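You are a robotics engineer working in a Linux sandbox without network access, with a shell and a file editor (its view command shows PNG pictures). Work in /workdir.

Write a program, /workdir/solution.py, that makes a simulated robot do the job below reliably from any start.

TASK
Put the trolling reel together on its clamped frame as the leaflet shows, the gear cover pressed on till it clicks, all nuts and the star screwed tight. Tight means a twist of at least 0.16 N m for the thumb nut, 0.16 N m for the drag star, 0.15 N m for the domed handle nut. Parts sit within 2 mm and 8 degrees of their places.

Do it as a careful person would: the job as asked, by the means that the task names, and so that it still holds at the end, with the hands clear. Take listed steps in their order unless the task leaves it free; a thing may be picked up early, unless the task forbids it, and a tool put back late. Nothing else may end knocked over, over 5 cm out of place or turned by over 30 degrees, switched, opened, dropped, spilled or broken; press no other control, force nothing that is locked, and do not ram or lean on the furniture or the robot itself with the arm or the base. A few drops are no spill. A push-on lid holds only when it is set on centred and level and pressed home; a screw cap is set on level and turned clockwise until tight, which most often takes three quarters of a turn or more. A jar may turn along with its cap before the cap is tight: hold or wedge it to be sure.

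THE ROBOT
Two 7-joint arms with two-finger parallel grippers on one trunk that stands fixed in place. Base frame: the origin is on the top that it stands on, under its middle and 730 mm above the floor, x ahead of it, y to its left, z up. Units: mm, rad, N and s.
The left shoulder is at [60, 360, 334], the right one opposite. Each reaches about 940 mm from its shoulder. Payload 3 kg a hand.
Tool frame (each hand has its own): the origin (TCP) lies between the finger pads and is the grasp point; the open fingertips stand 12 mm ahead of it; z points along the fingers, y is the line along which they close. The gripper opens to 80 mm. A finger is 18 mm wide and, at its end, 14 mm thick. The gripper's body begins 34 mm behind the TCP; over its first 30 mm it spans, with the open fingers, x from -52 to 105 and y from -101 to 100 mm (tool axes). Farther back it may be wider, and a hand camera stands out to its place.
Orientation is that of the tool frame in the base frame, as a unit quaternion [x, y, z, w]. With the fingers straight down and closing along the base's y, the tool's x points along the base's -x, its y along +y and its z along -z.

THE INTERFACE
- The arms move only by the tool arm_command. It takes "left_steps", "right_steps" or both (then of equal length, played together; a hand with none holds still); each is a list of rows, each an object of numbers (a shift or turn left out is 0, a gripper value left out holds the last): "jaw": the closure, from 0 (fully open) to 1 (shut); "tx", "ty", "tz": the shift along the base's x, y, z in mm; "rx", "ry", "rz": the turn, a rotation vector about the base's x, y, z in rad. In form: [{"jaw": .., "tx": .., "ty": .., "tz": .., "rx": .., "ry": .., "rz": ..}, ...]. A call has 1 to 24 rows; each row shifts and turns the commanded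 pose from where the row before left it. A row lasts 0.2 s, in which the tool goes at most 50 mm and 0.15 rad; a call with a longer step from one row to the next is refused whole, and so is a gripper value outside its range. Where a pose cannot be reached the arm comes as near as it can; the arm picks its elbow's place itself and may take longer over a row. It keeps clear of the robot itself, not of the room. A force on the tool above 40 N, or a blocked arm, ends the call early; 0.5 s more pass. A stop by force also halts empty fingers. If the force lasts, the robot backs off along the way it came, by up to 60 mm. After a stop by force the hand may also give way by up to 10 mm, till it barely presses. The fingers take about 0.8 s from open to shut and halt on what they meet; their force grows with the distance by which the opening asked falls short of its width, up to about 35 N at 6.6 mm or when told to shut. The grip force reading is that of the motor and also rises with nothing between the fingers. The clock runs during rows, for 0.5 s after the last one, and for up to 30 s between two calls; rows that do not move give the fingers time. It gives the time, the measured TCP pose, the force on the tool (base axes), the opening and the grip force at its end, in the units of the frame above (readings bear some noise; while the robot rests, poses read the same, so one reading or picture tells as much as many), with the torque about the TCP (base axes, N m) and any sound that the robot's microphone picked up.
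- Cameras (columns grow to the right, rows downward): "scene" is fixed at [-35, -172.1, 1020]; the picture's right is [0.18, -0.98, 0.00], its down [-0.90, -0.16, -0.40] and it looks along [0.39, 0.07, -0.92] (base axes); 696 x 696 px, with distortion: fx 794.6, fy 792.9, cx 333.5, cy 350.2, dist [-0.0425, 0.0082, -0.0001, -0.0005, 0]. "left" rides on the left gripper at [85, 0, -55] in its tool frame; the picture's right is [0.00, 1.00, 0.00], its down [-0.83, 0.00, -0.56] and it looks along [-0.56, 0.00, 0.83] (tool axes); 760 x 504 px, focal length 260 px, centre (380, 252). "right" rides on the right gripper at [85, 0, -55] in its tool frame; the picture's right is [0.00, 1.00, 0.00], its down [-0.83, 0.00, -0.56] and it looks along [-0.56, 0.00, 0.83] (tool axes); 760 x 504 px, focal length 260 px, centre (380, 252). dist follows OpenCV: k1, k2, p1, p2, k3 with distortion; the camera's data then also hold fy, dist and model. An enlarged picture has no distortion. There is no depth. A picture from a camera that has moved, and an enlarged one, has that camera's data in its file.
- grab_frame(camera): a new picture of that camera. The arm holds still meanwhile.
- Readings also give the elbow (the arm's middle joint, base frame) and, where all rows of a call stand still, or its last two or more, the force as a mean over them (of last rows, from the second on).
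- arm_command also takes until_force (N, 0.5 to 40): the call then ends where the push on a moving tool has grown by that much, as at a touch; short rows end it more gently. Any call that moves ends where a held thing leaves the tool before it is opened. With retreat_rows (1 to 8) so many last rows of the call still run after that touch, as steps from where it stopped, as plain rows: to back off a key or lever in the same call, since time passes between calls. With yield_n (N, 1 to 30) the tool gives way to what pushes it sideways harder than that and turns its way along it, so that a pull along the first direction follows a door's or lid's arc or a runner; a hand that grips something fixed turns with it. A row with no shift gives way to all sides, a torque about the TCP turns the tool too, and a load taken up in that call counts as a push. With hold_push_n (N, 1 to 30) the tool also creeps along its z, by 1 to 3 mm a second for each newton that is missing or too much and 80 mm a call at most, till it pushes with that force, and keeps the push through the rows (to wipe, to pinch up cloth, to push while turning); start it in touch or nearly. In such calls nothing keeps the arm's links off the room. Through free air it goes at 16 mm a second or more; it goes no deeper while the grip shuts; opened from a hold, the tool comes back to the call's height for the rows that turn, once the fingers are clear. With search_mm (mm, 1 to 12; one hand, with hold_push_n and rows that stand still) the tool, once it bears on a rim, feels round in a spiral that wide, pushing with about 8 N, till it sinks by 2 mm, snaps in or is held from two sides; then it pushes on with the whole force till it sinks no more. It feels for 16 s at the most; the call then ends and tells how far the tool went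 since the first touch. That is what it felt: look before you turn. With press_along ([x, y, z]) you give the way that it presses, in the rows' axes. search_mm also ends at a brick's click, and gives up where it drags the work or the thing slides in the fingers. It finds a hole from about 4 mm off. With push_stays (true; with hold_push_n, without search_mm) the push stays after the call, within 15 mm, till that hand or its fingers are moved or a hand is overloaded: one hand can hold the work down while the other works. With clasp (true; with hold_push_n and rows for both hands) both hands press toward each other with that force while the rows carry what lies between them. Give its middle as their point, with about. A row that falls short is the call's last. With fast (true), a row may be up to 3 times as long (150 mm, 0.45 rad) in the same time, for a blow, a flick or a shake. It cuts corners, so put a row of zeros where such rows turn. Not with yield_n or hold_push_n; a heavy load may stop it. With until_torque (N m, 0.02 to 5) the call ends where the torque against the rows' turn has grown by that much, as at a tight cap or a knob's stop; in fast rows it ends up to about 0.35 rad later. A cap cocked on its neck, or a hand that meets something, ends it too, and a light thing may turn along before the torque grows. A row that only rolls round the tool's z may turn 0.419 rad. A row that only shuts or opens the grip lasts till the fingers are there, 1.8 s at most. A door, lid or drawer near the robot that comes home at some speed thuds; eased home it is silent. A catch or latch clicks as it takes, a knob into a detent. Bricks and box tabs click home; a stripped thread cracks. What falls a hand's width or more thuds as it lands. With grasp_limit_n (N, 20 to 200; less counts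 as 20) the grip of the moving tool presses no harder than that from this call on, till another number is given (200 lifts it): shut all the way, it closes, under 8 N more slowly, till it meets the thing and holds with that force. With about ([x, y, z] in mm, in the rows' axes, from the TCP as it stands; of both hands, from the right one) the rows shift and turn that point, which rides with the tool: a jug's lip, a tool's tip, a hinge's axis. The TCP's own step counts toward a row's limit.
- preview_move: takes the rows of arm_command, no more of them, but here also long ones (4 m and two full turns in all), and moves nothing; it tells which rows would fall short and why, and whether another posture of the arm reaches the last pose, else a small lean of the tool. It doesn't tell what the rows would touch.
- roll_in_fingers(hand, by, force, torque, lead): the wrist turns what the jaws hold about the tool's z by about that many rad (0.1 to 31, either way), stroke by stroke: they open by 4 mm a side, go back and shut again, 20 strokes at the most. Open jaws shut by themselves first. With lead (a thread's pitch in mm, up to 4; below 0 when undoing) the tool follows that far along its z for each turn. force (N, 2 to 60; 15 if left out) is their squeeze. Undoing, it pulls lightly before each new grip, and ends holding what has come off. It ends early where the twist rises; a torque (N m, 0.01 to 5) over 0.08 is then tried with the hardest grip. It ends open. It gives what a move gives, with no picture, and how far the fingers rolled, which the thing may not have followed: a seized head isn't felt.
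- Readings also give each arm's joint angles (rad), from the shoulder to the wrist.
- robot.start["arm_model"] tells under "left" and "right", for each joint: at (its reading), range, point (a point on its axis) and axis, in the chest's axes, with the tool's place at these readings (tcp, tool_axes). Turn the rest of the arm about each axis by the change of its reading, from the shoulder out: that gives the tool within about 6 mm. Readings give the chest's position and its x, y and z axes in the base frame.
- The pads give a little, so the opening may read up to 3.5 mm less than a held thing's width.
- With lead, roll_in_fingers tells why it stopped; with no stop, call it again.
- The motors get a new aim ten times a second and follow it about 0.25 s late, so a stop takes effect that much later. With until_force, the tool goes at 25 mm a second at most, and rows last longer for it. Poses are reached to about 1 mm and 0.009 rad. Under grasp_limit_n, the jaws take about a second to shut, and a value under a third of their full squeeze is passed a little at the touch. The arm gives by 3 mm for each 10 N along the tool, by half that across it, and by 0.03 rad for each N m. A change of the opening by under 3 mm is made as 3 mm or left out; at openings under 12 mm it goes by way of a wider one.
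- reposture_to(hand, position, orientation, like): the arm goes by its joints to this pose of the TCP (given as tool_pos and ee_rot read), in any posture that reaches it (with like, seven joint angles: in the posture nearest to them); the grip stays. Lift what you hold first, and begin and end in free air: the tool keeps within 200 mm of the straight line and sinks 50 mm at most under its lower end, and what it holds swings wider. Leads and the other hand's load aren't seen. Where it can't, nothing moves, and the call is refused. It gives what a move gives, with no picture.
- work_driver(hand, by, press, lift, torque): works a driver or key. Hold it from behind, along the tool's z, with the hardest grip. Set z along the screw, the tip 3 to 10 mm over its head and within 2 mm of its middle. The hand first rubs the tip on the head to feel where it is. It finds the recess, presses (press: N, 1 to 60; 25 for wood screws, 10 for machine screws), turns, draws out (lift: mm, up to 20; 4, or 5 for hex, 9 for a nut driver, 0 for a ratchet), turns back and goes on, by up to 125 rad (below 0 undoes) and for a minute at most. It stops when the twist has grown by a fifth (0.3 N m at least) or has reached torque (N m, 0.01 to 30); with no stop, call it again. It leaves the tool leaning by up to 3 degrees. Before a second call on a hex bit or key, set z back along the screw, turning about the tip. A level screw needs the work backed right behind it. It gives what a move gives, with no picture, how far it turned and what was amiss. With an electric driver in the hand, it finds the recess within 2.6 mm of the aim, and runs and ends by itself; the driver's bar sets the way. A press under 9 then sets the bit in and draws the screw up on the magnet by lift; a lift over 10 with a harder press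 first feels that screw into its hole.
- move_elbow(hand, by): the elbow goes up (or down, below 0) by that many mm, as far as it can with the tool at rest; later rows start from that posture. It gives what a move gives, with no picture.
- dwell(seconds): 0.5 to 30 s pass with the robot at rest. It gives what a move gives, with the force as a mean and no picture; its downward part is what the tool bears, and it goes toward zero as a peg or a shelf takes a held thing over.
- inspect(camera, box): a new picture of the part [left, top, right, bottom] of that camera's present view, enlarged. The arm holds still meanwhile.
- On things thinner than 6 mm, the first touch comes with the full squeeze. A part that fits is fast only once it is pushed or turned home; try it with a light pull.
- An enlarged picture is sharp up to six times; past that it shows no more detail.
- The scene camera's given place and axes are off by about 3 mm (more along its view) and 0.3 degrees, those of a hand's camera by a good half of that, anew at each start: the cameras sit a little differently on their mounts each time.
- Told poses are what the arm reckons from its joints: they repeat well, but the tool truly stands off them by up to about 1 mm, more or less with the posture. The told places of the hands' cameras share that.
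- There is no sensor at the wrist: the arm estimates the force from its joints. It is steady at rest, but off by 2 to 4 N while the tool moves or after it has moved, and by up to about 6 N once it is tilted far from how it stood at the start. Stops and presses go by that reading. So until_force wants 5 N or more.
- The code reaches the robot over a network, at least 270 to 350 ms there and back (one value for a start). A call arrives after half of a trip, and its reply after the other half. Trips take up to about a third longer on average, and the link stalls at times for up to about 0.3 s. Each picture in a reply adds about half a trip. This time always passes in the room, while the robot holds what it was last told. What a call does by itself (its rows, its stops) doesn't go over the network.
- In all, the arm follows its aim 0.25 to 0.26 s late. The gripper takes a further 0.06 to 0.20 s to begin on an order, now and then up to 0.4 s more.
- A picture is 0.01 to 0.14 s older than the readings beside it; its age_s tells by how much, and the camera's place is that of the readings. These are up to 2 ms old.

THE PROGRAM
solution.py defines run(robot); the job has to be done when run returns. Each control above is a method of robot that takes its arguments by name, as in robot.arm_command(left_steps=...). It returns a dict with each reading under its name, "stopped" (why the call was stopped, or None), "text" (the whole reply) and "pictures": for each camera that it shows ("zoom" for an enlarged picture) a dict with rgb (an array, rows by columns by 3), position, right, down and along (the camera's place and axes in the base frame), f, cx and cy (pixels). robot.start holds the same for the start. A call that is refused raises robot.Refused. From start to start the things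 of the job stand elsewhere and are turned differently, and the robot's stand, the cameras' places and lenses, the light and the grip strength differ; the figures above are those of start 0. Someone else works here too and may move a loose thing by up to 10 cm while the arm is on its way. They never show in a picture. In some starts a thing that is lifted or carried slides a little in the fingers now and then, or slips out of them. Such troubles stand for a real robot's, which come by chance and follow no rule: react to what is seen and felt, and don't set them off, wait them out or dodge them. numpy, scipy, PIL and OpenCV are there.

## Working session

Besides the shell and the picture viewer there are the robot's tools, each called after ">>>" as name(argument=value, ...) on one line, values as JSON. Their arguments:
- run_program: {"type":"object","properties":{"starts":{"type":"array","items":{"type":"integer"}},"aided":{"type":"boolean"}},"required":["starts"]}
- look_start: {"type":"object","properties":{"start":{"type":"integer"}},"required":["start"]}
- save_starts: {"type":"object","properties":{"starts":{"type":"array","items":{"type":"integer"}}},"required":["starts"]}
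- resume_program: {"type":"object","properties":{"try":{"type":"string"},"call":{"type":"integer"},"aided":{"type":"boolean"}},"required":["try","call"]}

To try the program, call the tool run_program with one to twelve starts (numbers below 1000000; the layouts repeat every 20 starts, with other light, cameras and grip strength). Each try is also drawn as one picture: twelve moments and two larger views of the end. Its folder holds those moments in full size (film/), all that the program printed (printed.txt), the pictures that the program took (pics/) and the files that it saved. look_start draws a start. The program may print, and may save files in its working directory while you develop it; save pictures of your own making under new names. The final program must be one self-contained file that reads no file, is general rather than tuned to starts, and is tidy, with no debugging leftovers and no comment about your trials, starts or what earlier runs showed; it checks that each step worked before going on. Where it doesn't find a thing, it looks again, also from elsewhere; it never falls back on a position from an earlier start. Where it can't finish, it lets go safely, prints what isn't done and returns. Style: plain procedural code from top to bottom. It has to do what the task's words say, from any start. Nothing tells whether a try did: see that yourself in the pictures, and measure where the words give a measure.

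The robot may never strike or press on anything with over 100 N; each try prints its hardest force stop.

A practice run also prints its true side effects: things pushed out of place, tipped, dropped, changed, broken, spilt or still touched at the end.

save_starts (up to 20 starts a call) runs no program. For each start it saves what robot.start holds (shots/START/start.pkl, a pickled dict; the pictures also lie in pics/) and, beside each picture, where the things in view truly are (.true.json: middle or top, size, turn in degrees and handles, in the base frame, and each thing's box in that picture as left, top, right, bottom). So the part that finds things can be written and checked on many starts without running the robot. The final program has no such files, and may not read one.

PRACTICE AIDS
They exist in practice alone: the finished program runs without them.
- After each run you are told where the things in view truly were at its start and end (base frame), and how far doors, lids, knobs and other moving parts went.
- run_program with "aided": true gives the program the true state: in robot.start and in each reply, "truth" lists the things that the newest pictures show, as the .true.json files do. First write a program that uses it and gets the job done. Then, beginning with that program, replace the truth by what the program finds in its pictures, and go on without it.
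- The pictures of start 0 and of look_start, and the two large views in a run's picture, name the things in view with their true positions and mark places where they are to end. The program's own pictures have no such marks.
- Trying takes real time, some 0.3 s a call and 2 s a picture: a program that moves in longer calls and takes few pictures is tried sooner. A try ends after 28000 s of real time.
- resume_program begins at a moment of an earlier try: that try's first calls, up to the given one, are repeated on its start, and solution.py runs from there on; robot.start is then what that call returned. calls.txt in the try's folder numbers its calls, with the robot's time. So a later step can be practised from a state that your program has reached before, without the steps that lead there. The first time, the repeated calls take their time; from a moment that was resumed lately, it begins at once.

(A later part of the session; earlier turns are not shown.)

```bash
cd /workdir && cat dev/src/b_shapes.py dev/src/b_smap.py dev/src/e_plan.py
```

```text
# ---------------------------------------------------------------------------------------------------- shapes

def circle(radius, x=0.0, y=0.0):
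    angles = np.linspace(0, 2 * np.pi, 4 * int(np.clip(radius, 5, 20)), endpoint=False)
    return np.c_[x + radius * np.cos(angles), y + radius * np.sin(angles)]


def oblong(left, right, front, back):
    return np.array([[left, front], [right, front], [right, back], [left, back]], float)


def repeated(corners, count):
    """An outline made of the same corners all the way round."""
    return np.vstack([np.dot(corners, turn(z=-2 * np.pi * step / count)[:2, :2]) for step in range(count)])


def hull(*outlines):
    return cv2.convexHull(np.vstack(outlines).astype(np.float32))[:, 0].astype(float)


def prism(low, high, *outlines, pose=np.eye(4)):
    """A block between two heights, with its edges and points on its skin. Outlines after the first are holes."""
    box = np.array([[*outlines[0].min(0), low], [*outlines[0].max(0), high]])
    mask = np.zeros((4 * np.ptp(box, axis=0)[:2] + 2).astype(int), np.uint8)
    cv2.fillPoly(mask, [np.rint(4 * (outline - box[0, :2]))[:, ::-1].astype(np.int32) for outline in outlines], 1)
    up, edges = np.array([0, 0, 1.0]), []  # a piece of edge is its middle, its run and the normals of its two faces
    spacing = np.clip(np.ptp(box, axis=0).max() / 16, 1.5, 4)
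    for number, outline in enumerate(outlines):
        corners = np.c_[outline, np.zeros(len(outline))]
        sides = np.roll(corners, -1, 0) - corners
        normals = unit(np.cross(sides, up)) * (-1 if number else 1)
        for corner, side, normal, previous in zip(corners, sides, normals, np.roll(normals, 1, 0)):
            for start, run, other in ((low, side, -up), (high, side, up), (low, (high - low) * up, previous)):
                count = max(1, round(norm(run) / spacing))
                edges += [[corner + start * up + (piece + 0.5) * run / count, run / count, normal, other] for piece in range(count)]
    edges = np.array(edges) @ pose[:3, :3].T
    edges[:, 0] += pose[:3, 3]
    faces = grid(*[np.arange(1, size, 8) for size in mask.shape]).astype(int)
    faces = faces[mask[tuple(faces.T)] > 0] / 4 + box[0, :2]
    skin = [edges[:, 0]] + [placed(pose, np.c_[faces, np.full(len(faces), z)]) for z in (low, high)]
    return SimpleNamespace(edges=edges, skin=np.vstack(skin), box=box, into=inverse(pose),
                           mask=cv2.erode(mask, np.ones((3, 3)), borderValue=0))


def thinned(points, spacing):
    return points[np.unique(np.rint(points / spacing), axis=0, return_index=True)[1]]


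def solid(*prisms):
    skin = thinned(np.vstack([block.skin for block in prisms]), 1.5)
    middle = (skin.min(0) + skin.max(0)) / 2
    return SimpleNamespace(prisms=prisms, edges=np.vstack([block.edges for block in prisms]), skin=skin,
                           middle=middle, radius=norm(skin - middle).max())


def hidden(shape, points, eye):
    """Which of the points the shape hides from the eye, all in the shape's own frame."""
    covered = np.zeros(len(points), bool)
    for block in shape.prisms:
        starts = placed(block.into, points)
        rays = placed(block.into, eye) - starts + 1e-6
        reach = (block.box[:, None] + [[[0.2]], [[-0.2]]] - starts) / rays
        enter, leave = reach.min(0).max(1).clip(0), reach.max(0).min(1).clip(None, 1)
        hit = enter < leave
        if hit.any():
            inside = starts[hit, :2] + rays[hit, :2] * np.linspace(enter[hit], leave[hit], 9)[..., None]
            index = np.rint(4 * (inside - block.box[0, :2])).astype(int)
            covered[hit] |= block.mask[index[..., 0], index[..., 1]].any(0)
    return covered


def seen_edges(shape, eye):
    """The shape's creases and outlines that show from the eye."""
    points, _, first, second = shape.edges.transpose(1, 0, 2)
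    facing = [((eye - points) * normal).sum(1) > 0 for normal in (first, second)]
    edges = shape.edges[np.where((first * second).sum(1) < 0.85, facing[0] | facing[1], facing[0] ^ facing[1])]
    return edges[~hidden(shape, edges[:, 0], eye)]


# Each part has its origin under its hole and is turned as in the finished reel.
RODS = [(-51.0, 0.0), (8.86, 50.23), (8.86, -50.23)]
SHAFT = (30.0, 0.0)
BLADE = np.array([(15, 19), (34, 24), (34, 32), (15, 37), (-15, 37), (-34, 32), (-34, 24), (-15, 19)], float)
SIDEWAYS = turn(z=np.pi / 2) @ turn(x=np.pi / 2)
SHAPES = {
    "stand": solid(prism(0, 22, oblong(-80, 80, -80, 80)), prism(22, 30, circle(57), circle(5.3))),
    "frame": solid(prism(29.9, 30, circle(55.8), circle(5.3)),
                   *[prism(30, 104.6, circle(2.5, *rod)) for rod in RODS],
                   *[prism(30, 37, circle(2, -51, y)) for y in (-11, 11)]),
    "foot": solid(prism(0, 56, oblong(-5.8, 5.8, -17, 17), circle(2.9), circle(2.4, 0, 11), circle(2.4, 0, -11)),
                  prism(20, 36, oblong(-13.3, -5.8, -12, 12)), prism(-16.3, -13.3, BLADE, pose=SIDEWAYS)),
    "pillar": solid(prism(0, 56, circle(6), circle(2.9))),
    "spool": solid(prism(0, 10, circle(5)), prism(10.5, 12, circle(43)), prism(12, 59, circle(38.5)),
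                   prism(59, 61, circle(43)), prism(61, 63, circle(9)), prism(63, 91, circle(5))),
    "head plate": solid(prism(3, 5, circle(60)), prism(0, 8, circle(55.8), circle(5.3), *[circle(2.9, *rod) for rod in RODS]),
                        prism(8, 9.5, circle(9, *SHAFT)),
                        prism(9.5, 54, circle(5, *SHAFT)), prism(54, 70, circle(3.1, *SHAFT))),
    "thumb nut": solid(prism(0, 4.2, circle(7)), prism(4.2, 14, circle(10.7), circle(2.9))),
    "main gear": solid(prism(0, 10, circle(22), circle(5.3))),
    "pinion": solid(prism(0, 14, circle(8.2), circle(5.3))),
    "black washer": solid(prism(0.4, 2.2, circle(18), circle(5.5))),
    "steel washer": solid(prism(0, 2.5, circle(16), circle(5.5))),
    "sleeve": solid(prism(0, 16, circle(8), circle(5.3))),
    "cover": solid(prism(0, 24, hull(circle(27.3), circle(14, -30)), circle(8.5))),
    "star": solid(prism(0, 10, repeated([(10.8, -6), (25.5, -3), (28, 0), (25.5, 3)], 6), circle(5.3))),
    "handle": solid(prism(0, 5, hull(circle(8, 0, 48), circle(8, 0, -48)), oblong(-3.4, 3.4, -3.4, 3.4)),
                    *[prism(9, 26.5, circle(8.7, 0, y)) for y in (-48, 48)]),
    "domed nut": solid(prism(0, 13.5, circle(10.7))),
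}
COUNTS = {"pillar": 2, "thumb nut": 3}
TEETH = {  # the number of teeth and the toothed face
    "main gear": (42, solid(prism(9.9, 10, repeated([(21, -0.9), (22.7, -0.45), (22.7, 0.45), (21, 0.9)], 42), circle(5.3)))),
    "pinion": (14, solid(prism(13.9, 14, repeated([(7.2, -0.95), (9, -0.5), (9, 0.5), (7.2, 0.95)], 14), circle(5.3)))),
}
# The turn about its own axis after which a part looks the same again, and the turns that lay it on its side.
PERIODS = {"stand": 90, "foot": 360, "head plate": 360, "cover": 360, "star": 60, "handle": 180}
LYING = {"foot": (90, -90), "handle": (90,), "pillar": (90,), "thumb nut": (90,), "pinion": (90,), "sleeve": (90,),
         "domed nut": (90,)}
# How each part looks: from and to which warmth (red against blue), and from and to which brightness.
BRASS, BLACK, PALE = (0.5, 1, 0, 256), (-1, 0.35, 0, 70), (-1, 0.35, 75, 256)
TINTS = {"stand": (0.15, 1, 0, 256), "thumb nut": BRASS, "main gear": BRASS, "star": BRASS, "head plate": BRASS, "cover": BLACK, "black washer": BLACK,
         "steel washer": PALE, "sleeve": PALE, "domed nut": (-1, 0.4, 0, 256), "pinion": (-1, 0.35, 0, 256),
         "handle": (-1, 0.45, 0, 110), "foot": (-1, 0.5, 0, 190), "pillar": (-1, 0.6, 0, 256), "spool": (-1, 1, 0, 256)}
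DARK_SPOTS = {"foot": [(0, y, 55) for y in (-11, 0, 11)], "pillar": [(0, 0, 55)], "thumb nut": [(0, 0, 13)],
              "pinion": [(0, 0, 12)], "handle": [(0, -48, 18), (0, 48, 18)]}


# ---------------------------------------------------------------------------------------------------- the workplace

MAP_CORNER, MAP_CELL, MAP_SHAPE = np.array([-300, -1200]), 2.0, (650, 1200)
# The furniture round the frame, in the frame's axes: left, right, front, back and height of each block.
FURNITURE = [(-140, 172, 102, 225, 8), (-140, 170, -353, -91, 8), (-140, 172, 302, 900, 8),  # boards
             (-130, 150, 318, 900, 40), (-10, 900, -900, -405, 180),  # the neighbour's things and the bench
             (-80, 80, -80, 80, 22), (-122, -92, -131, -123, 16), (-122, -92, -207, -199, 16)]  # frame's base, ribs
# Round fixtures: place, radius and height of the pegs, the spool's stand and the frame's clamps.
PEGS = [(-10, -235, 4, 26), (-10, -322, 4, 26), (10, 125, 4, 28), (10, 190, 4, 28), (145, 165, 3, 20), (75, 125, 3, 20),
        (75, 190, 3, 20), (110, -305, 20, 20), *[(x, y, 16, 42) for x in (-49, 49) for y in (-49, 49)]]
LEAFLETS = [(-276, 150), (440, 900)]  # each leans away from its foot, between two sides
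LEAFLET_FOOT, LEAFLET_SLOPE, LEAFLET_TOP = 184, 1.73, 275


def cells(points):
    index = np.rint((points[..., :2] - MAP_CORNER) / MAP_CELL).astype(int)
    return index[..., 0].clip(0, MAP_SHAPE[0] - 1), index[..., 1].clip(0, MAP_SHAPE[1] - 1)


def widened(heights, margin):
    size = 2 * round(margin / MAP_CELL) + 1
    return cv2.dilate(heights, cv2.getStructuringElement(cv2.MORPH_ELLIPSE, (size, size)))


def map_spots():
    return (MAP_CORNER + MAP_CELL * grid(*map(np.arange, MAP_SHAPE))).reshape(*MAP_SHAPE, 2)


def robot_map():
    """The height of the robot's own post, mast and feet, and of the scene camera where that stands low."""
    spots, camera = map_spots(), job.robot.start["pictures"]["scene"]["position"]
    x, y = spots[..., 0], np.abs(spots[..., 1])
    return np.select([(x < -10) & (y < 30), (norm(spots - camera[:2]) < 100) & (camera[2] < 750),
                      (np.hypot(x - 60, y - 360) < 72) | ((x < 50) & (np.abs(y - 360) < 98)),
                      (norm(spots) < 52) | ((np.abs(x) < 72) & (y < 29))], [900, 900, 420, 108]).astype(np.float32)


def fixture_map(pegs):
    """The height of all that stands fixed: the robot and the furniture round the frame."""
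    x, y = np.moveaxis((map_spots() - job.frame[:2, 3]) @ job.frame[:2, :2], 2, 0)
    blocks = [(height, (x > left) & (x < right) & (y > front) & (y < back)) for left, right, front, back, height in FURNITURE]
    blocks += [(height, np.hypot(x - peg_x, y - peg_y) < radius) for peg_x, peg_y, radius, height in pegs]
    blocks += [(np.minimum((x - LEAFLET_FOOT) * LEAFLET_SLOPE, LEAFLET_TOP), (y > front) & (y < back)) for front, back in LEAFLETS]
    heights = robot_map()
    for height, where in blocks:
        np.maximum(heights, height * where, out=heights, casting="unsafe")
    return heights


# ---------------------------------------------------------------------------------------------------- planning

YAWS = np.arange(0, 360, 15)
ENDS, SIDES = np.array([90, 270]), np.array([0, 180])  # turns of the tool that close it along a part's x, or along its y
# Ways to hold each part: turns of the tool, the place between the pads, the fingertips' height over the part's bottom.
# A part is put on the reel in the first of its ways; the others serve to get it out of a tight place.
GRIPS = {"foot": [(np.r_[ENDS, SIDES], (0, 0), 40)], "pillar": [(YAWS, (0, 0), 39)], "spool": [(YAWS, (0, 0), 68)],
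         "head plate": [(YAWS, SHAFT, 35)], "thumb nut": [(YAWS, (0, 0), 2.5)], "main gear": [(YAWS, (0, 0), 1.5)],
         "pinion": [(YAWS, (0, 0), 2.5)], "black washer": [(YAWS, (0, 0), -2)], "steel washer": [(YAWS, (0, 0), -2)],
         "sleeve": [(YAWS, (0, 0), 3)], "star": [(YAWS[::4], (0, 0), 1.5)], "domed nut": [(YAWS, (0, 0), 2.5)],
         "cover": [(np.r_[SIDES, SIDES + 12, SIDES - 12], (0, 0), 11),
                   (np.r_[SIDES + 24, SIDES - 24], (0, 0), 11), (np.r_[ENDS, ENDS + 15, ENDS - 15], (-8.3, 0), 11)],
         "handle": [(ENDS, (0, 0), 0.5), *[(YAWS, (0, y), 10) for y in (-48, 48)]]}
PITCHES = (0, 10, -10, 20, -20, 30, -30, 38, -38, 45, -45, 52, -52, 58)
ROUND = ("pillar", "spool", "thumb nut", "main gear", "pinion", "black washer", "steel washer", "sleeve", "star", "domed nut")
REVERSIBLE = ("foot", "pillar", "pinion", "sleeve")  # these may stand on either end


def leaflet_steps():
    """The leaflet's steps, in order.

    Each has its part's seat, the depth by which the part is let down on to it and how far it may be left to slide by
    itself. A threaded part also has its thread's lead and the height that it is then screwed down by.
    """
    steps = [("foot", RODS[0], 30, 75, 0), *[("pillar", rod, 30, 75, 10) for rod in RODS[1:]], ("spool", (0, 0), 21, 76, 0),
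             ("head plate", (0, 0), 86, 27, 0), *[("thumb nut", rod, 99, 6, 0, 0.8, 5) for rod in RODS],
             ("main gear", SHAFT, 96, 60, 24), ("pinion", (0, 0), 94, 19, 14), ("black washer", SHAFT, 106, 50, 18),
             ("steel washer", SHAFT, 109, 47, 15), ("sleeve", SHAFT, 112, 44, 9), ("cover", SHAFT, 95.5, 61, 9),
             ("star", SHAFT, 134, 22, 0, 1.0, 6), ("handle", SHAFT, 140, 16, 0), ("domed nut", SHAFT, 150, 6, 0, 1.0, 5)]
    return [SimpleNamespace(kind=kind, seat=job.frame @ shift(*place, height), depth=depth, drop=drop, thread=thread, part=None)
            for kind, place, height, depth, drop, *thread in steps]


def grip_pose(place, tips, yaw, pitch):
    """The tool's pose on a part, with the fingers' lowest corner at the height of the tips."""
    depth = 12 - 7 * np.cos(pitch) ** 4  # where the part's axis crosses the middle of the pads
    return (shift(*place, tips + (12 - depth) * np.cos(pitch) + 9 * abs(np.sin(pitch))) @ downward(yaw, pitch)
            @ shift(z=-depth))


def pinched(kind, grip):
    """The part's width between the pads, or 0 if they miss it or if the hand would touch it elsewhere."""
    points = placed(inverse(grip), SHAPES[kind].skin)
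    near = (np.abs(points - [0, 0, 1.75]) < [9, 42, 9.75]).all(1)
    if near.sum() < 8 or abs(points[near, 1].max() + points[near, 1].min()) > 3:
        return 0
    width = np.ptp(points[near, 1])
    boxes = np.vstack([finger_boxes(width + 2), np.add(HAND_BOXES, [[-3], [3]])])
    return 0 if ((points[:, None] > boxes[:, 0]) & (points[:, None] < boxes[:, 1])).all(2).any() else width


def grips_on(part):
    """The grips that suit the part as it lies, each with the tool's pose over it."""
    shape, top, ways = SHAPES[part.kind], body(part)[:, 2].max(), []
    ends = [part.pose] + [part.pose @ turned_about(shape.middle * [0, 0, 1], (np.pi, 0, 0))] * (part.kind in REVERSIBLE)
    for end, (number, (yaws, place, height)) in product(ends, enumerate(GRIPS[part.kind])):
        for yaw, pitch in product(yaws, PITCHES):
            grip = grip_pose(place, height, yaw * DEG, pitch * DEG)
            if (end @ grip)[2, 2] > -0.45 or abs((end @ grip)[2, 1]) > 0.3 or not (width := pinched(part.kind, grip)):
                continue
            tips = grid([-9, 0, 9], np.outer([-1, 1], width / 2 + np.array([0, 7, 14, 20])).ravel(), [12])
            rise = max(0.0, 0.7 - headroom(job.ground, (end @ grip)[None], tips)[0])
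            pose = shift(z=rise) @ end @ grip
            if rise == 0 or abs(pinched(part.kind, inverse(end) @ pose) - width) < 2:
                over = shift(z=max(24, top + 12 - placed(pose, tips)[:, 2].min())) @ pose
                ways.append(SimpleNamespace(end=end, grip=inverse(end) @ pose, over=over, width=width, yaw=yaw, pitch=pitch,
                                            grounded=rise > 0, final=number == 0 and abs(pitch) <= 52))
    return ways


def picks(ways):
    """Those of the grips that the working hand can get to, each with its opening and cost; the cheapest first."""
    found = []
    for width, play_room in product({round(way.width / 2) * 2 for way in ways}, (14, 7)):
        alike, opening = [way for way in ways if round(way.width / 2) * 2 == width], min(width + play_room, 80)
        poses = np.array([np.linspace(way.end @ way.grip, way.over, 3) for way in alike])
        joints, grade = graded(poses, opening)
        costs = effort(poses[:, 2], joints[:, 2]) + 10 / grade.min(1).clip(1, 8) + (14 - play_room) / 5
        found += [SimpleNamespace(**vars(way), hand=job.hand, opening=opening, cost=cost + abs(way.pitch) / 6)
                  for way, cost, margins, angles in zip(alike, costs, grade, joints) if margins.min() and np.ptp(angles[:, 6]) < 1]
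    return sorted(found, key=lambda way: way.cost)


def puts(seats, depth, drop, grip, width):
    """The ways to let a part down on to one of the seats, the cheapest first. Each tells how far short to let go."""
    shorts = np.unique(np.linspace(0, drop, 4))
    poses = np.array([[shift(z=rise) @ seat @ grip for rise in (*shorts, (drop + depth) / 2, depth + 10)] for seat in seats])
    joints, grade = graded(poses, width + 7)
    ways = []
    for seat, angles, margins, cost in zip(seats, joints, grade, effort(poses[:, -1], joints[:, -1])):
        ways += [SimpleNamespace(seat=seat, short=short, cost=cost + 10 / min(margins[number:].min(), 8) + short / 5)
                 for number, short in enumerate(shorts) if margins[number:].min() and np.ptp(angles[number:, 6]) < 1]
    return sorted(ways, key=lambda way: way.cost)


def reel_puts(step, grip, width):
    turns = YAWS if step.kind in ROUND else SIDES if step.kind == "handle" else [0]
    return puts([step.seat @ turn(z=yaw * DEG) for yaw in turns], step.depth, step.drop, grip, width)


def by_hands(function, *given):
    """The ways that the function finds for either hand, the cheapest first. A change of hands costs extra."""
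    working, ways = job.hand, []
    for job.hand in HANDS:
        ways += [SimpleNamespace(**{**vars(way), "hand": job.hand, "cost": way.cost + 0.5 * (job.hand != working)})
                 for way in function(*given)]
    job.hand = working
    return sorted(ways, key=lambda way: way.cost)


def direct_picks(grips, step):
    """The picks from which the working hand can go on to put the part on the reel, with the cost of both."""
    found, put_costs = [], {}
    for way in picks([way for way in grips if way.final]):
        if found and way.cost > min(other.cost for other in found) - 1:
            break
        key = (way.pitch, 0 if step.kind in ROUND else way.yaw)
        if key not in put_costs:
            put_costs[key] = [put.cost for put in reel_puts(step, way.grip, way.width)[:1]]
        found += [SimpleNamespace(**{**vars(way), "cost": way.cost + cost, "spot": None}) for cost in put_costs[key]]
    return found


def free_spots(kind, near):
    """Level places with room for a part of this kind, apart from each other; open ones near the point first."""
    size = int(SHAPES[kind].radius + 8) // 2 * 2 + 1
    level = cv2.dilate(job.maps[2], np.ones((size, size))) == cv2.erode(job.ground, np.ones((size, size)))
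    room = np.minimum(MAP_CELL * cv2.distanceTransform(np.uint8(job.maps[2] < 32), cv2.DIST_L2, 3), 130)
    spots = placed(job.frame, grid(np.arange(-200, 171, 10), np.arange(-330, 291, 10), [0]))
    spots[:, 2] = job.ground[cells(spots)]
    reach = norm(spots[:, :2] - shoulder(job.hand)[:2])
    costs = norm(spots - near) / 150 - room[cells(spots)] / 25 + (np.abs(reach - 550) - 200).clip(0) / 20
    found = []
    for spot in spots[np.argsort(costs)]:
        if level[cells(spot)] and spot[2] < 10 and all(norm(spot - other) > 70 for other in found):
            found.append(spot)
    return found


def aside_puts(kind, spot, grip, width):
    """The ways to stand a part on a spot. A squat part in a steep grip is set down leaning, and rights itself."""
    shape, pitch = SHAPES[kind], np.arcsin(grip[2, 0])
    lean = 0 if kind in ("foot", "pillar") else (-pitch - 18 * DEG).clip(0, 24 * DEG)
    rest = turn(*lean * grip[:3, 1]) @ shift(*-shape.middle)
    rest[2, 3] -= placed(rest, shape.skin)[:, 2].min()
    return puts([shift(*spot) @ turn(z=yaw * DEG) @ rest for yaw in YAWS], 25, 0, grip, width)


def levelled(kind, pose):
    """The pose that a part takes when it is let go in this one."""
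    shape = SHAPES[kind]
    x, y, _ = placed(pose, shape.middle)
    return (shift(x, y, placed(pose, shape.skin)[:, 2].min()) @ turn(z=np.arctan2(-pose[0, 1], pose[1, 1]))
            @ shift(*-shape.middle[:2]))


def aside_picks(grips, part, step):
    """The best pick from which the working hand can stand the part where it can be taken to the reel next."""
    ways = list({(way.pitch, way.final): way for way in reversed(picks(grips))}.values())
    for spot, way in product(free_spots(part.kind, part.pose[:3, 3])[:8], sorted(ways, key=lambda way: way.cost)[:3]):
        for put in aside_puts(part.kind, spot, way.grip, way.width)[:1 if part.kind in ROUND else 12:3]:
            onward = by_hands(direct_picks, grips_on(SimpleNamespace(kind=part.kind, pose=levelled(part.kind, put.seat))), step)
            if onward:
                return [SimpleNamespace(**{**vars(way), "cost": way.cost + put.cost + onward[0].cost, "spot": put.seat})]
    return []


def plan_for(part, step, aside):
    """The best way to take the part: for the reel if that can be done, or else to stand it elsewhere first."""
    update_maps(without=part)
    grips = grips_on(part)
    ways = (not aside and by_hands(direct_picks, grips, step)) or by_hands(aside_picks, grips, part, step)
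    update_maps()
    return ways[0] if ways else None


def shut_in(part, steps):
    """Whether the part will be much harder to take than now, once the reel has grown up to its step."""
    before = steps[:max(number for number, step in enumerate(steps) if step.kind == part.kind)]
    grips, parts, reel, costs = grips_on(part), job.parts, job.reel, []
    later = [other for other in parts if other.kind == part.kind or all(step.kind != other.kind for step in before)]
    for job.parts, job.reel in ((later, [SimpleNamespace(kind=step.kind, pose=step.seat) for step in before]), (parts, reel)):
        update_maps(without=part)
        costs.append(min([way.cost for way in by_hands(picks, grips)], default=99))
    return costs[0] > costs[1] + 4


def screw_grip(step, pose, yaw, pitch):
    """The tool's pose for screwing the part, which stands in this pose. On the head plate it keeps a little higher."""
    _, place, tips = GRIPS[step.kind][0]
    height = max(pose[2, 3] + tips, step.seat[2, 3] + 1.5 if step.kind == "thumb nut" else 0)
    return shift(*step.seat[:2, 3]) @ grip_pose(place, height, yaw, pitch)


def strokes(step, opening):
    """The clear strokes for screwing the step's part: pitch, first yaw and sweep. The cheapest come first."""
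    pose, spacing = step.part.pose, 60 if step.kind == "star" else 5  # the fingers go between the star's arms
    yaws, found = np.arctan2(pose[1, 0], pose[0, 0]) + np.arange(0, 360, 5) * DEG, []
    for pitch in np.array(PITCHES[:7]) * DEG:
        poses = np.array([[screw_grip(step, shift(z=rise) @ step.seat, yaw, pitch) for rise in (-step.thread[1], 0, 20)] for yaw in yaws])
        joints, grade = graded(poses, opening)
        clear = (grade.min(1) >= 4) & (np.abs(joints[:, 0, 6] - np.roll(joints[:, 0, 6], 1)) < 1)
        for first, cost in list(enumerate(effort(poses[:, 2], joints[:, 2])))[::spacing // 5]:
            sweep = 5 * (np.argmin(np.r_[clear[first - np.arange(61)], False]) - 1) // spacing * spacing
            if sweep >= 25:
                found.append(SimpleNamespace(pitch=pitch, yaw=yaws[first], sweep=sweep * DEG, cost=cost / 2 + 400 / sweep + 8 * abs(pitch)))
    return sorted(found, key=lambda stroke: stroke.cost)
```

```bash
cd /workdir && cat dev/src/f_look.py dev/src/g_job.py dev/zdev.py
```

```text
# ---------------------------------------------------------------------------------------------------- looking

SMALL = ("thumb nut", "pinion", "sleeve", "domed nut")  # these may be mistaken for each other from afar


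def picture(point, radius):
    """An enlarged picture of the point's surroundings from the working hand."""
    lens = job.robot.start["pictures"][job.hand]
    size, local = np.array(lens["rgb"].shape[1::-1]), placed(inverse(tool() @ CAMERA), point)
    half = np.clip(lens["f"] * radius * norm(local) / local[2] ** 2 / size[1], 1 / 12, 1 / 2) * size
    middle = (lens["f"] * local[:2] / local[2] + [lens["cx"], lens["cy"]]).clip(half, size - half)
    reply = call("inspect", camera=job.hand, box=np.r_[middle - half, middle + half].astype(int).tolist())
    view = view_of(reply["pictures"]["zoom"], job.hand)
    fingers = [prism(low[2], high[2], oblong(low[0], high[0], low[1], high[1])) for low, high in finger_boxes(reading("grip_width"))]
    view.blockers = [(solid(*fingers), tool())]
    return view


def look(point, radius, distance, slant=0.0, unlike=None):
    """Takes the hand's camera to a clear place, about that far from the point and at that slant, and takes a picture.

    Unlike is a view whose line of sight is to be avoided.
    """
    poses, costs = [], []
    for yaw, pitch, ray, farther in product(YAWS[::2], (0, 15, 30, 45, -15), (5, 20, 35), (1, 1.4)):
        pose = downward(yaw * DEG, pitch * DEG)
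        way = pose[:3, :3] @ [np.sin(ray * DEG), 0, -np.cos(ray * DEG)]
        poses.append(shift(*(point + farther * distance * way - pose[:3, :3] @ CAMERA[:3, 3])) @ pose)
        costs.append(abs(np.arccos(way[2].clip(0, 1)) - slant) * 6 + abs(pitch) / 45 + ray / 70 + 4 * (farther - 1))
    poses = np.array(poses)
    eyes = (poses @ CAMERA)[:, :3, 3]
    costs += 5 * ~in_sight(point, eyes, job.maps[2])
    if unlike:
        costs += 15 * (0.55 - norm(unit(eyes - point) - unit(eye_of(unlike)[:3, 3] - point))).clip(0)
    travel_to_best(poses, costs, 80)
    return picture(point, radius)


def two_looks(point, radius, slant):
    first = look(point, radius, 110 + 1.5 * radius / 2, slant)
    return [first, look(point, radius, 110 + 1.5 * radius / 2, 40 * DEG, first)]


def find_frame():
    """Finds the frame roughly by its square base, from high above."""
    job.ground = job.fixed = robot_map()
    job.unseen = LEAFLET_TOP + 15
    update_maps()
    for hand in HANDS[::-1]:
        job.hand = hand
        park()
    for hand, places in (("right", (-400, -100)), ("left", (400, 100)), ("right", (-550, -250, 50))):
        use(hand)
        views = [look(np.array([340.0, y, 0]), 300, 500) for y in places]
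        job.ground = job.fixed = np.zeros(MAP_SHAPE, np.float32)
        found = candidates(["stand"], views, np.array([100, min(places) - 250]), np.array([600, max(places) + 250]), True)
        job.ground = job.fixed = robot_map()
        if found and found[0].score > 0.3:
            pose = found[0].pose
            return shift(*pose[:2, 3]) @ turn(z=wrapped(np.arctan2(pose[1, 0], pose[0, 0]), np.pi / 2))
    raise Setback("the frame was not found")


def calibrate():
    """Looks at the frame from all sides, to learn how the working hand's camera sits. Gives the frame's pose and the views."""
    side, foot, views = 1 if job.hand == "right" else -1, shoulder(job.hand) * [1, 1, 0], []
    away = job.frame[:3, 3] - foot
    for height, yaw in ((240, 0), (240, 150), (140, 150), (140, 60), (140, -30)):
        choices = grid(np.arange(-120, 121, 20), (0, 20, -20, 40, -40))
        poses = [shift(*(foot + away + out * unit(away) + [0, 0, height]))
                 @ downward(np.arctan2(away[1], away[0]) + side * (yaw + more) * DEG) for out, more in choices]
        travel_to_best(np.array(poses), np.abs(choices) @ [0.05, 0.1], 80)
        views.append(picture(placed(job.frame, [0, 0, 60]), 75))
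    pose = fit(SHAPES["frame"], job.frame, views, [10, 10, 1, 0.003, 0.003, 0.05], (12, 6))
    pose = fit(SHAPES["frame"], pose, views, [5, 5, 1, 0.003, 0.003, 0.05], (6, 3, 1.5, 0.8, 0.6), mount=True)
    if agreement(SHAPES["frame"], pose, views, 0.5) < 0.3:
        raise Setback("the frame does not look as it should")
    return pose, views


def set_frame(pose):
    job.frame = pose
    job.ground, job.fixed = fixture_map([]), fixture_map(PEGS)
    update_maps()


def nearest_hand(point):
    return min(HANDS, key=lambda hand: norm(shoulder(hand) - point))


def survey(views=()):
    """Looks over the whole workplace, each time from other places, and lists the loose parts anew."""
    use(nearest_hand(job.frame[:3, 3]))
    job.surveys += 1
    aside = 40 * (job.surveys > 1) * np.array([np.cos(2.4 * job.surveys), np.sin(2.4 * job.surveys), 0])
    views = list(views)
    for row, x in enumerate((-230, -40, 150)):
        views += [look(placed(job.frame, [x, y, 0]) + aside, 170, 330) for y in (-250, 0, 250)[::(-1) ** row]]
    kinds = [kind for kind in GRIPS if sum(part.kind == kind for part in job.reel) < COUNTS.get(kind, 1)]
    found = candidates(kinds, views, job.frame[:2, 3] - [330, 380], job.frame[:2, 3] + [290, 340], True)
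    for part, (kind, place) in product(found, job.mistakes):
        part.score *= 0.5 if part.kind == kind and norm(middle_of(part) - place) < 15 else 1
    job.parts = chosen([part for part in found if part.score > 0.1], job.reel)[len(job.reel):]
    job.unseen = 0
    update_maps()


def examine(part):
    """Looks at a loose part from close by and corrects its pose. A part that is not there is struck off the list."""
    point = middle_of(part)
    views = two_looks(point, SHAPES[part.kind].radius + 15, 0)
    found = pinned_down(part.kind, views, point)
    rivals = [pinned_down(kind, views, point, 8) for kind in SMALL if part.kind in SMALL and kind != part.kind]
    if not found or found.score < max([0.35] + [rival.score - 0.05 for rival in rivals if rival]):
        job.mistakes.append((part.kind, point))
        job.parts = [other for other in job.parts if other is not part]
        raise Setback(f"the {part.kind} is not where it was seen")
    part.pose = found.pose
    update_maps()
    return views


def seen_on_reel(step, pose, rises):
    """Looks at the step's part on the reel. Gives its pose, which is the given one or higher by about one of the rises."""
    shape = SHAPES[step.kind]
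    others = [(SHAPES[part.kind], part.pose) for part in job.reel if part is not step.part]
    views = two_looks(placed(pose, shape.middle), shape.radius + 10, 40 * DEG)
    fits = [refined(step.kind, shift(z=rise) @ pose @ turn(z=yaw), views, [0.5, 0.5, 1.5, 0.01, 0.01, 0.1], (2, 1, 0.6), others)
            for rise, yaw in product(rises, np.arange(0, 60, 12) * DEG if step.kind == "star" else [0])]
    found, score = max(fits, key=lambda pair: pair[1])
    return found if score > 0.2 else None


# ---------------------------------------------------------------------------------------------------- handling

def check_hold():
    if abs(reading("grip_width") + 1.1 - job.held.width) > 3.5:
        raise Setback(f"the {job.held.part.kind} is not in the hand as it should be")


def take(part, way, views):
    """Grips the part, after a last look from right above it, and lifts it clear."""
    update_maps(without=part)
    travel(way.over, way.opening)
    last = picture(middle_of(part), SHAPES[part.kind].radius + 10)
    if refined(part.kind, part.pose, [last], [1.5, 1.5, 0.5, 0.01, 0.01, 0.03], (3, 1.5, 0.7))[1] < 0.2:
        raise Setback(f"the {part.kind} has moved")
    change = refined(part.kind, part.pose, [*views, last], [2, 2, 1, 0.003, 0.003, 0.03], (2, 1, 0.6))[0] @ inverse(part.pose)
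    goal = change @ way.end @ way.grip
    settle(change @ way.over)
    play(rows_between(tool(), shift(z=4) @ goal, 5) + rows_down(4 + 2 * way.grounded, 1), until_force=7)
    if tool()[2, 3] > goal[2, 3] + 2.5:
        raise Setback(f"the fingers met something on their way down to the {part.kind}")
    play([jaw_row(0)])
    off_x, _, off_z = (inverse(goal) @ tool())[:3, 3]
    job.held = SimpleNamespace(part=part, grip=way.grip @ shift(x=off_x, z=off_z), width=way.width)
    job.parts = [other for other in job.parts if other is not part]
    check_hold()
    checked(play(rows_between(goal, change @ way.over, 8), until_force=20))
    check_hold()


def has_slid():
    """Looks at the part in the hand, corrects the grip and tells whether that has changed by much."""
    check_hold()
    kind, hand = job.held.part.kind, tool()
    pose = hand @ inverse(job.held.grip)
    views = [picture(placed(pose, SHAPES[kind].middle), SHAPES[kind].radius + 6)]
    found, score = refined(kind, pose, views, [0.5, 0.2, 0.5, 0.004, 0.015, 0.015], (1.5, 0.8, 0.5), axes=hand[:3, :3])
    for x, z, pitch in grid((-4, 0, 4), (0, 5), (-0.2, 0, 0.2)):
        seed = hand @ shift(x=x, z=z) @ turn(y=pitch) @ inverse(job.held.grip)
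        other, rival = refined(kind, seed, views, [3, 0.3, 3, 0.004, 0.15, 0.05], (4, 2, 1, 0.5), axes=hand[:3, :3])
        if rival * 0.8 > score:
            found, score = other, rival * 0.8
    job.held.grip = inverse(found) @ hand
    move, spin = difference(pose, found)
    return norm(move) > 3 or norm(spin) > 0.1


def let_go():
    """Opens the fingers a little and draws them up and away."""
    part, opening = job.held.part, job.held.width + 7
    part.pose, job.held = tool() @ inverse(job.held.grip), None
    play([jaw_row(opening)])
    checked(play(rows_down(-22, 8)))
    return part


def set_aside(spot):
    """Stands the held part on a free spot."""
    travel(shift(z=35) @ spot @ job.held.grip)
    has_slid()
    goal = spot @ job.held.grip
    settle(shift(z=15) @ goal)
    play(rows_down(20, 1.5), until_force=6)
    part = let_go()
    part.pose = levelled(part.kind, part.pose)
    job.parts.append(part)
    update_maps()


def let_down(height):
    """Feels the held part down till the tool is at the height, and tells whether it got there."""
    for _ in range(2):
        play(rows_down(tool()[2, 3] - height + 1.5, 2), until_force=7)
        if tool()[2, 3] > height + 2.2:
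            play(rows_down(0, 1) * 3, hold_push_n=10, search_mm=3, press_along=[0, 0, -1])
        if tool()[2, 3] < height + 2.2:
            return True
    return False


def put_on(step):
    """Carries the held part to its seat, lets it down on to it and lets go."""
    for _ in range(5):
        ways = reel_puts(step, job.held.grip, job.held.width)
        if not ways:
            break
        seat = ways[0].seat
        travel(shift(z=step.depth + 10) @ seat @ job.held.grip)
        if has_slid():
            continue
        settle(shift(z=step.depth + 3) @ seat @ job.held.grip)
        if let_down((seat @ job.held.grip)[2, 3] + ways[0].short):
            check_hold()
            step.part = let_go()
            step.part.pose = seat
            job.reel.append(step.part)
            return update_maps()
        checked(play(rows_down(tool()[2, 3] - (seat @ job.held.grip)[2, 3] - step.depth - 10, 8)))
    raise Setback(f"the {step.kind} does not go on")


def fetch(part, step, aside=False):
    """Takes the part with the hand that suits it best. Gives the spot to stand it on if it cannot go straight on the reel."""
    way = plan_for(part, step, aside)
    for _ in range(3):
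        use(way.hand if way else job.hand)
        views = examine(part)
        way = plan_for(part, step, aside)
        if not way:
            break
        if way.hand == job.hand:
            take(part, way, views)
            return way.spot
    raise Setback(f"the hand cannot get at the {part.kind}")


def check_seat(step):
    """Makes sure by sight that the step's part is on its seat."""
    pose = seen_on_reel(step, step.part.pose, np.arange(0, step.depth, 3))
    if pose is None or abs(pose[2, 3] - step.seat[2, 3]) > 2:
        job.reel = [part for part in job.reel if part is not step.part]
        step.part = None
        raise Setback(f"the {step.kind} is not on its seat")
    if step.kind == "star":
        step.part.pose = pose


def click_home(step):
    """Presses the cover down with the fingertips on both sides of the sleeve, till it clicks."""
    poses = np.array([step.seat @ shift(z=36) @ downward(yaw * DEG) for yaw in YAWS])
    for force in (20, 30, 38):
        travel_to_best(shift(z=30) @ poses, np.zeros(len(poses)), 25)
        settle(shift(*step.seat[:2, 3], step.seat[2, 3] + 42) @ shift(*-tool()[:3, 3]) @ tool())
        reply = play(rows_down(24, 1), until_force=force)
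        checked(play(rows_down(-30, 8)))
        if "snap" in reply["text"] or "click" in reply["text"]:
            return
    raise Setback("the cover does not click")


def screw(step, stroke, turns, opening):
    """Turns the step's part clockwise, stroke by stroke. Tells whether the twist stopped it before the turns were done."""
    pose, lead = step.part.pose, step.thread[0]
    travel(shift(z=20) @ screw_grip(step, pose, stroke.yaw, stroke.pitch), opening)
    count = int(np.ceil(stroke.sweep / (0.145 if stroke.pitch else 0.4)))
    for _ in range(int(np.ceil(turns * 2 * np.pi / stroke.sweep))):
        sunk = np.linspace(0, min(lead * stroke.sweep / 2 / np.pi, max(pose[2, 3] - step.seat[2, 3] + step.thread[1], 0)), count + 1)
        poses = [screw_grip(step, shift(z=-depth) @ pose, yaw, stroke.pitch)
                 for depth, yaw in zip(sunk, np.linspace(stroke.yaw, stroke.yaw - stroke.sweep, count + 1))]
        rows = [rows_between(first, second, swing=1)[0] for first, second in zip(poses, poses[1:])]
        if norm(difference(tool(), poses[0])[0]) > 3:
            checked(play(rows_between(tool(), poses[0], 4), until_force=10))
        reply = play(rows_between(tool(), poses[0]) + [jaw_row(0)] + rows, until_torque=0.35)
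        if not opening - 22 < reading("grip_width") < opening - 4:
            raise Setback(f"the fingers missed the {step.kind}")
        stops = 0
        while reply["stopped"] and stops < 2:
            done = np.argmin([norm(difference(tool(), other)[1]) for other in poses])
            stops += 1
            reply = play(rows[min(done, count - 1):], until_torque=0.35)
        done = np.argmin([norm(difference(tool(), other)[1]) for other in poses])
        pose = shift(z=-sunk[done]) @ pose
        back = [{key: -value for key, value in row.items()} for row in rows[:done]][::-1]
        checked(play([jaw_row(opening)] + ([] if reply["stopped"] else back)))
        if reply["stopped"]:
            break
    checked(play(rows_down(-20, 8)))
    return bool(reply["stopped"])


def tighten(step):
    """Screws the step's part down till it is seen to be home and felt to be tight."""
    lead, way_down = step.thread
    home, was_home = step.seat[2, 3] - way_down, False
    opening = 62 if step.kind == "star" else 29
    for _ in range(4):
        update_maps(without=step.part)
        ways = by_hands(strokes, step, opening)
        update_maps()
        if not ways:
            break
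        use(ways[0].hand)
        tight = screw(step, ways[0], max(step.part.pose[2, 3] - home, 0) / lead + 1.5, opening)
        pose = seen_on_reel(step, shift(z=-way_down) @ step.seat, np.arange(0, way_down + 2, 1.5))
        if pose is None:
            break
        step.part.pose = pose
        is_home = pose[2, 3] < home + 1.0
        if is_home and (tight or was_home):
            return update_maps()
        was_home = is_home
    raise Setback(f"the {step.kind} does not get tight")


def recover():
    """Gets the hand free after a setback, and stands what it still holds on a free spot."""
    job.failures.append((job.hand, job.aim))
    if job.held and abs(reading("grip_width") + 1.1 - job.held.width) < 6:
        held = job.held
        update_maps()
        for spot in free_spots(held.part.kind, tool()[:3, 3])[:8]:
            for put in aside_puts(held.part.kind, spot, held.grip, held.width)[:1]:
                return set_aside(put.seat)
    job.held = None
    play([jaw_row(reading("grip_width") + 8)])
    play(rows_down(-25, 8))
    update_maps()


def persist(action, *given):
    """Tries an action till it works, a few times at the most."""
    for attempt in range(8):
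        try:
            return action(*given)
        except Setback as reason:
            print(f"{reason}; trying again")
            if attempt == 7:
                raise
        for _ in range(3):
            try:
                recover()
                break
            except Setback as reason:
                print(reason)


def do_step(step):
    """Does what is left of one step of the leaflet."""
    while not step.part:
        if not any(part.kind == step.kind for part in job.parts):
            survey()
        parts = [part for part in job.parts if part.kind == step.kind]
        if not parts:
            raise Setback(f"the {step.kind} was not found")
        spot = fetch(max(parts, key=lambda part: part.score), step)
        if spot is None:
            put_on(step)
        else:
            set_aside(spot)
    check_seat(step)
    if step.kind == "cover":
        click_home(step)
    if step.thread:
        tighten(step)


def clear_the_way(steps):
    """Moves away the parts that the growing reel would shut in."""
    for part in list(job.parts):
        if norm(middle_of(part) - job.frame[:3, 3]) < 220 and shut_in(part, steps):
            set_aside(fetch(part, next(step for step in steps if step.kind == part.kind), True))


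def get_ready():
    set_frame(find_frame())
    job.unseen = 105
    update_maps()
    first = nearest_hand(job.frame[:3, 3])
    use(next(hand for hand in HANDS if hand != first))
    other = calibrate()[0]
    use(first)
    pose, views = calibrate()
    job.biases[next(hand for hand in HANDS if hand != first)] += (pose - other)[:3, 3]
    set_frame(pose)
    job.reel = [SimpleNamespace(kind="frame", pose=pose)]
    survey(views)


def run(robot):
    vars(job).update(robot=robot, readings=robot.start, arms=robot.start["arm_model"], chest=np.array(robot.start["chest position"]),
                     hand=HANDS[0], held=None, aim=np.eye(4), parts=[], reel=[], failures=[], mistakes=[], surveys=0,
                     mounts={hand: np.eye(4) for hand in HANDS}, biases={hand: np.zeros(3) for hand in HANDS})
    steps, done = [], 0
    try:
        persist(get_ready)
        steps = leaflet_steps()
        for step in steps:
            if step.kind == "head plate":
                persist(clear_the_way, steps)
            persist(do_step, step)
            done += 1
        print("The reel is put together.")
    except Setback as reason:
        print(f"Stopped, because {reason}. Not done:", ", ".join(step.kind for step in steps[done:]) or "everything")
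    persist(park)


# ======== dev logging
import time as _t
_log=open('log.txt','w',buffering=1);_T0=_t.time();np.set_printoptions(precision=1,suppress=True,linewidth=200)
def note(*a): print('%.0f'%job.readings.get('clock',0),*a,file=_log)
def _ps(p): return f"{p[:3,3]} y{np.arctan2(-p[0,1],p[1,1])/DEG:.1f} t{np.arccos(min(1,abs(p[2,2])))/DEG:.1f}"
_call=call
def call(name,**g):
    try: r=_call(name,**g)
    except Setback as e: note('  REFUSED',name,g.get('position'),str(e)[:230]);raise
    if name in('arm_command','reposture_to'):
        ex=' | '.join(l[:150] for l in r['text'].split('\n') if not l.startswith(('clock','left_','right_','chest','left j','right j','stops so far')))
        opt=' '.join(f'{k[:9]}={v}' for k,v in g.items() if k in('until_force','until_torque','hold_push_n','search_mm'))
        note('   .',job.hand[0],name[:3],opt,_ps(tool()),'F',reading('ft_force'),'Tz%.2f'%reading('torque')[2],'w',reading('grip_width'),ex.replace('the force on the tool changed by as much as was asked','UF').replace('the commanded pose','~'))
    return r
_n=[0]
def _ov(view,shape,pose,others=(),size=330):
    into=inverse(eye_of(view))@pose
    u=pixels(view,placed(into,shape.skin));c=(u.min(0)+u.max(0))/2;h=np.ptp(u,axis=0).max()/2*1.3+15
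    s=size/2/h;M=np.array([[s,0,size/2-s*c[0]],[0,s,size/2-s*c[1]]])
    im=cv2.warpAffine(view.levels[0][...,::-1],M,(size,size),flags=cv2.INTER_LINEAR)
    im=(255*(im/255.)**.7).astype(np.uint8)
    for p in pixels(view,placed(into,edges_in(view,shape,pose,others)[:,0])): cv2.circle(im,tuple(np.rint((M@[*p,1])*8).astype(int)),8,(0,255,0),-1,cv2.LINE_AA,3)
    return im
_last=[]
_refined=refined
def refined(kind,pose,views,spread,reaches,others=(),axes=np.eye(3)):
    r=_refined(kind,pose,views,spread,reaches,others,axes);_last.append((kind,r[0],r[1],views,others));return r
def _save(tag,kind,pose,views,others=()):
    _n[0]+=1;im=np.hstack([_ov(v,SHAPES[kind],pose,others) for v in views[:3]]);cv2.putText(im,f'{_n[0]} {tag} {kind}',(2,14),0,.5,(255,255,0),1)
    cv2.imwrite(f'o{_n[0]:03d}_{tag}.jpg',im);return f'o{_n[0]}'
def _wrap(name,after=None):
    f=globals()[name]
    def g(*a,**k):
        _last.clear();t=_t.process_time();pre=job.held.grip.copy() if job.held else None
        try: r=f(*a,**k)
        except Setback as e:
            note('SETBACK in',name,':',e)
            if _last and name in('examine','take','check_seat'):
                b=max([l for l in _last if l[0]==_last[0][0]],key=lambda l:l[2]);note('  best',b[0],_ps(b[1]),'%.2f'%b[2],_save('fail',b[0],b[1],b[3],b[4]))
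            raise
        if after: note(name,after(r,a,pre),'cpu%.1f'%(_t.process_time()-t))
        _last.clear();return r
    globals()[name]=g
def _ex(r,a,pre):
    p=a[0];sc={}
    for l in _last: sc[l[0]]=max(sc.get(l[0],0),round(float(l[2]),2))
    return f"{p.kind} {_ps(p.pose)} {sc} {_save('ex',p.kind,p.pose,r)}"
def _sl(r,a,pre):
    k=job.held.part.kind;d=pre@inverse(job.held.grip);d=inverse(job.held.grip)@inverse(inverse(pre));b=max(_last[1:],key=lambda l:l[2])
    e=difference(inverse(pre),inverse(job.held.grip));eb=difference(tool()@inverse(pre),b[1]);R=tool()[:3,:3].T
    return f"{k} {r} d{e[0]} r{e[1]/DEG} tight{_last[0][2]:.2f} loose{b[2]:.2f} d{R@eb[0]} r{R@eb[1]/DEG} {_save('held',k,tool()@inverse(job.held.grip),_last[0][3])}"
def _seen(r,a,pre):
    b=max(_last,key=lambda l:l[2]);o=[l[2] for l in _last if abs(l[1][2,3]-b[1][2,3])>1.5]
    return f"{a[0].kind} off{b[1][:3,3]-a[0].seat[:3,3]} {_ps(b[1])} s{b[2]:.2f} next{max(o+[0]):.2f} {_save('seen',b[0],b[1],b[3],b[4])}"
_wrap('examine',_ex);_wrap('has_slid',_sl);_wrap('seen_on_reel',_seen)
_wrap('take',lambda r,a,p:f"{a[0].kind} hover{_last[0][2]:.2f} all{_last[1][2]:.2f} d{_last[1][1][:3,3]-a[0].pose[:3,3]} w{reading('grip_width')}/{a[1].width:.1f}")
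_wrap('plan_for',lambda r,a,p:f"{a[0].kind} "+(f"{r.hand} yaw{r.yaw} pitch{r.pitch} open{r.opening} cost{r.cost:.1f} spot{None if r.spot is None else r.spot[:3,3]}" if r else 'NONE'))
_wrap('find_frame',lambda r,a,p:_ps(r)+str([round(float(l[2]),2) for l in _last]))
_wrap('calibrate',lambda r,a,p:f"{job.hand} {_ps(r[0])} mount{job.mounts[job.hand][:3,3]} s{agreement(SHAPES['frame'],r[0],r[1],.5):.2f}")
_wrap('survey',lambda r,a,p:' '.join(f"{q.kind.split()[0]}({middle_of(q)[0]:.0f},{middle_of(q)[1]:.0f}){q.score:.2f}" for q in job.parts))
_wrap('screw',lambda r,a,p:f"{a[0].kind} {job.hand} pitch{a[1].pitch/DEG:.0f} sweep{a[1].sweep/DEG:.0f} turns{a[2]:.1f} tight={r}")
_wrap('do_step',lambda r,a,p:f"DONE {a[0].kind} real{_t.time()-_T0:.0f}")
for _f in('put_on','set_aside','check_seat','click_home','tighten','recover','fetch'): _wrap(_f)
```

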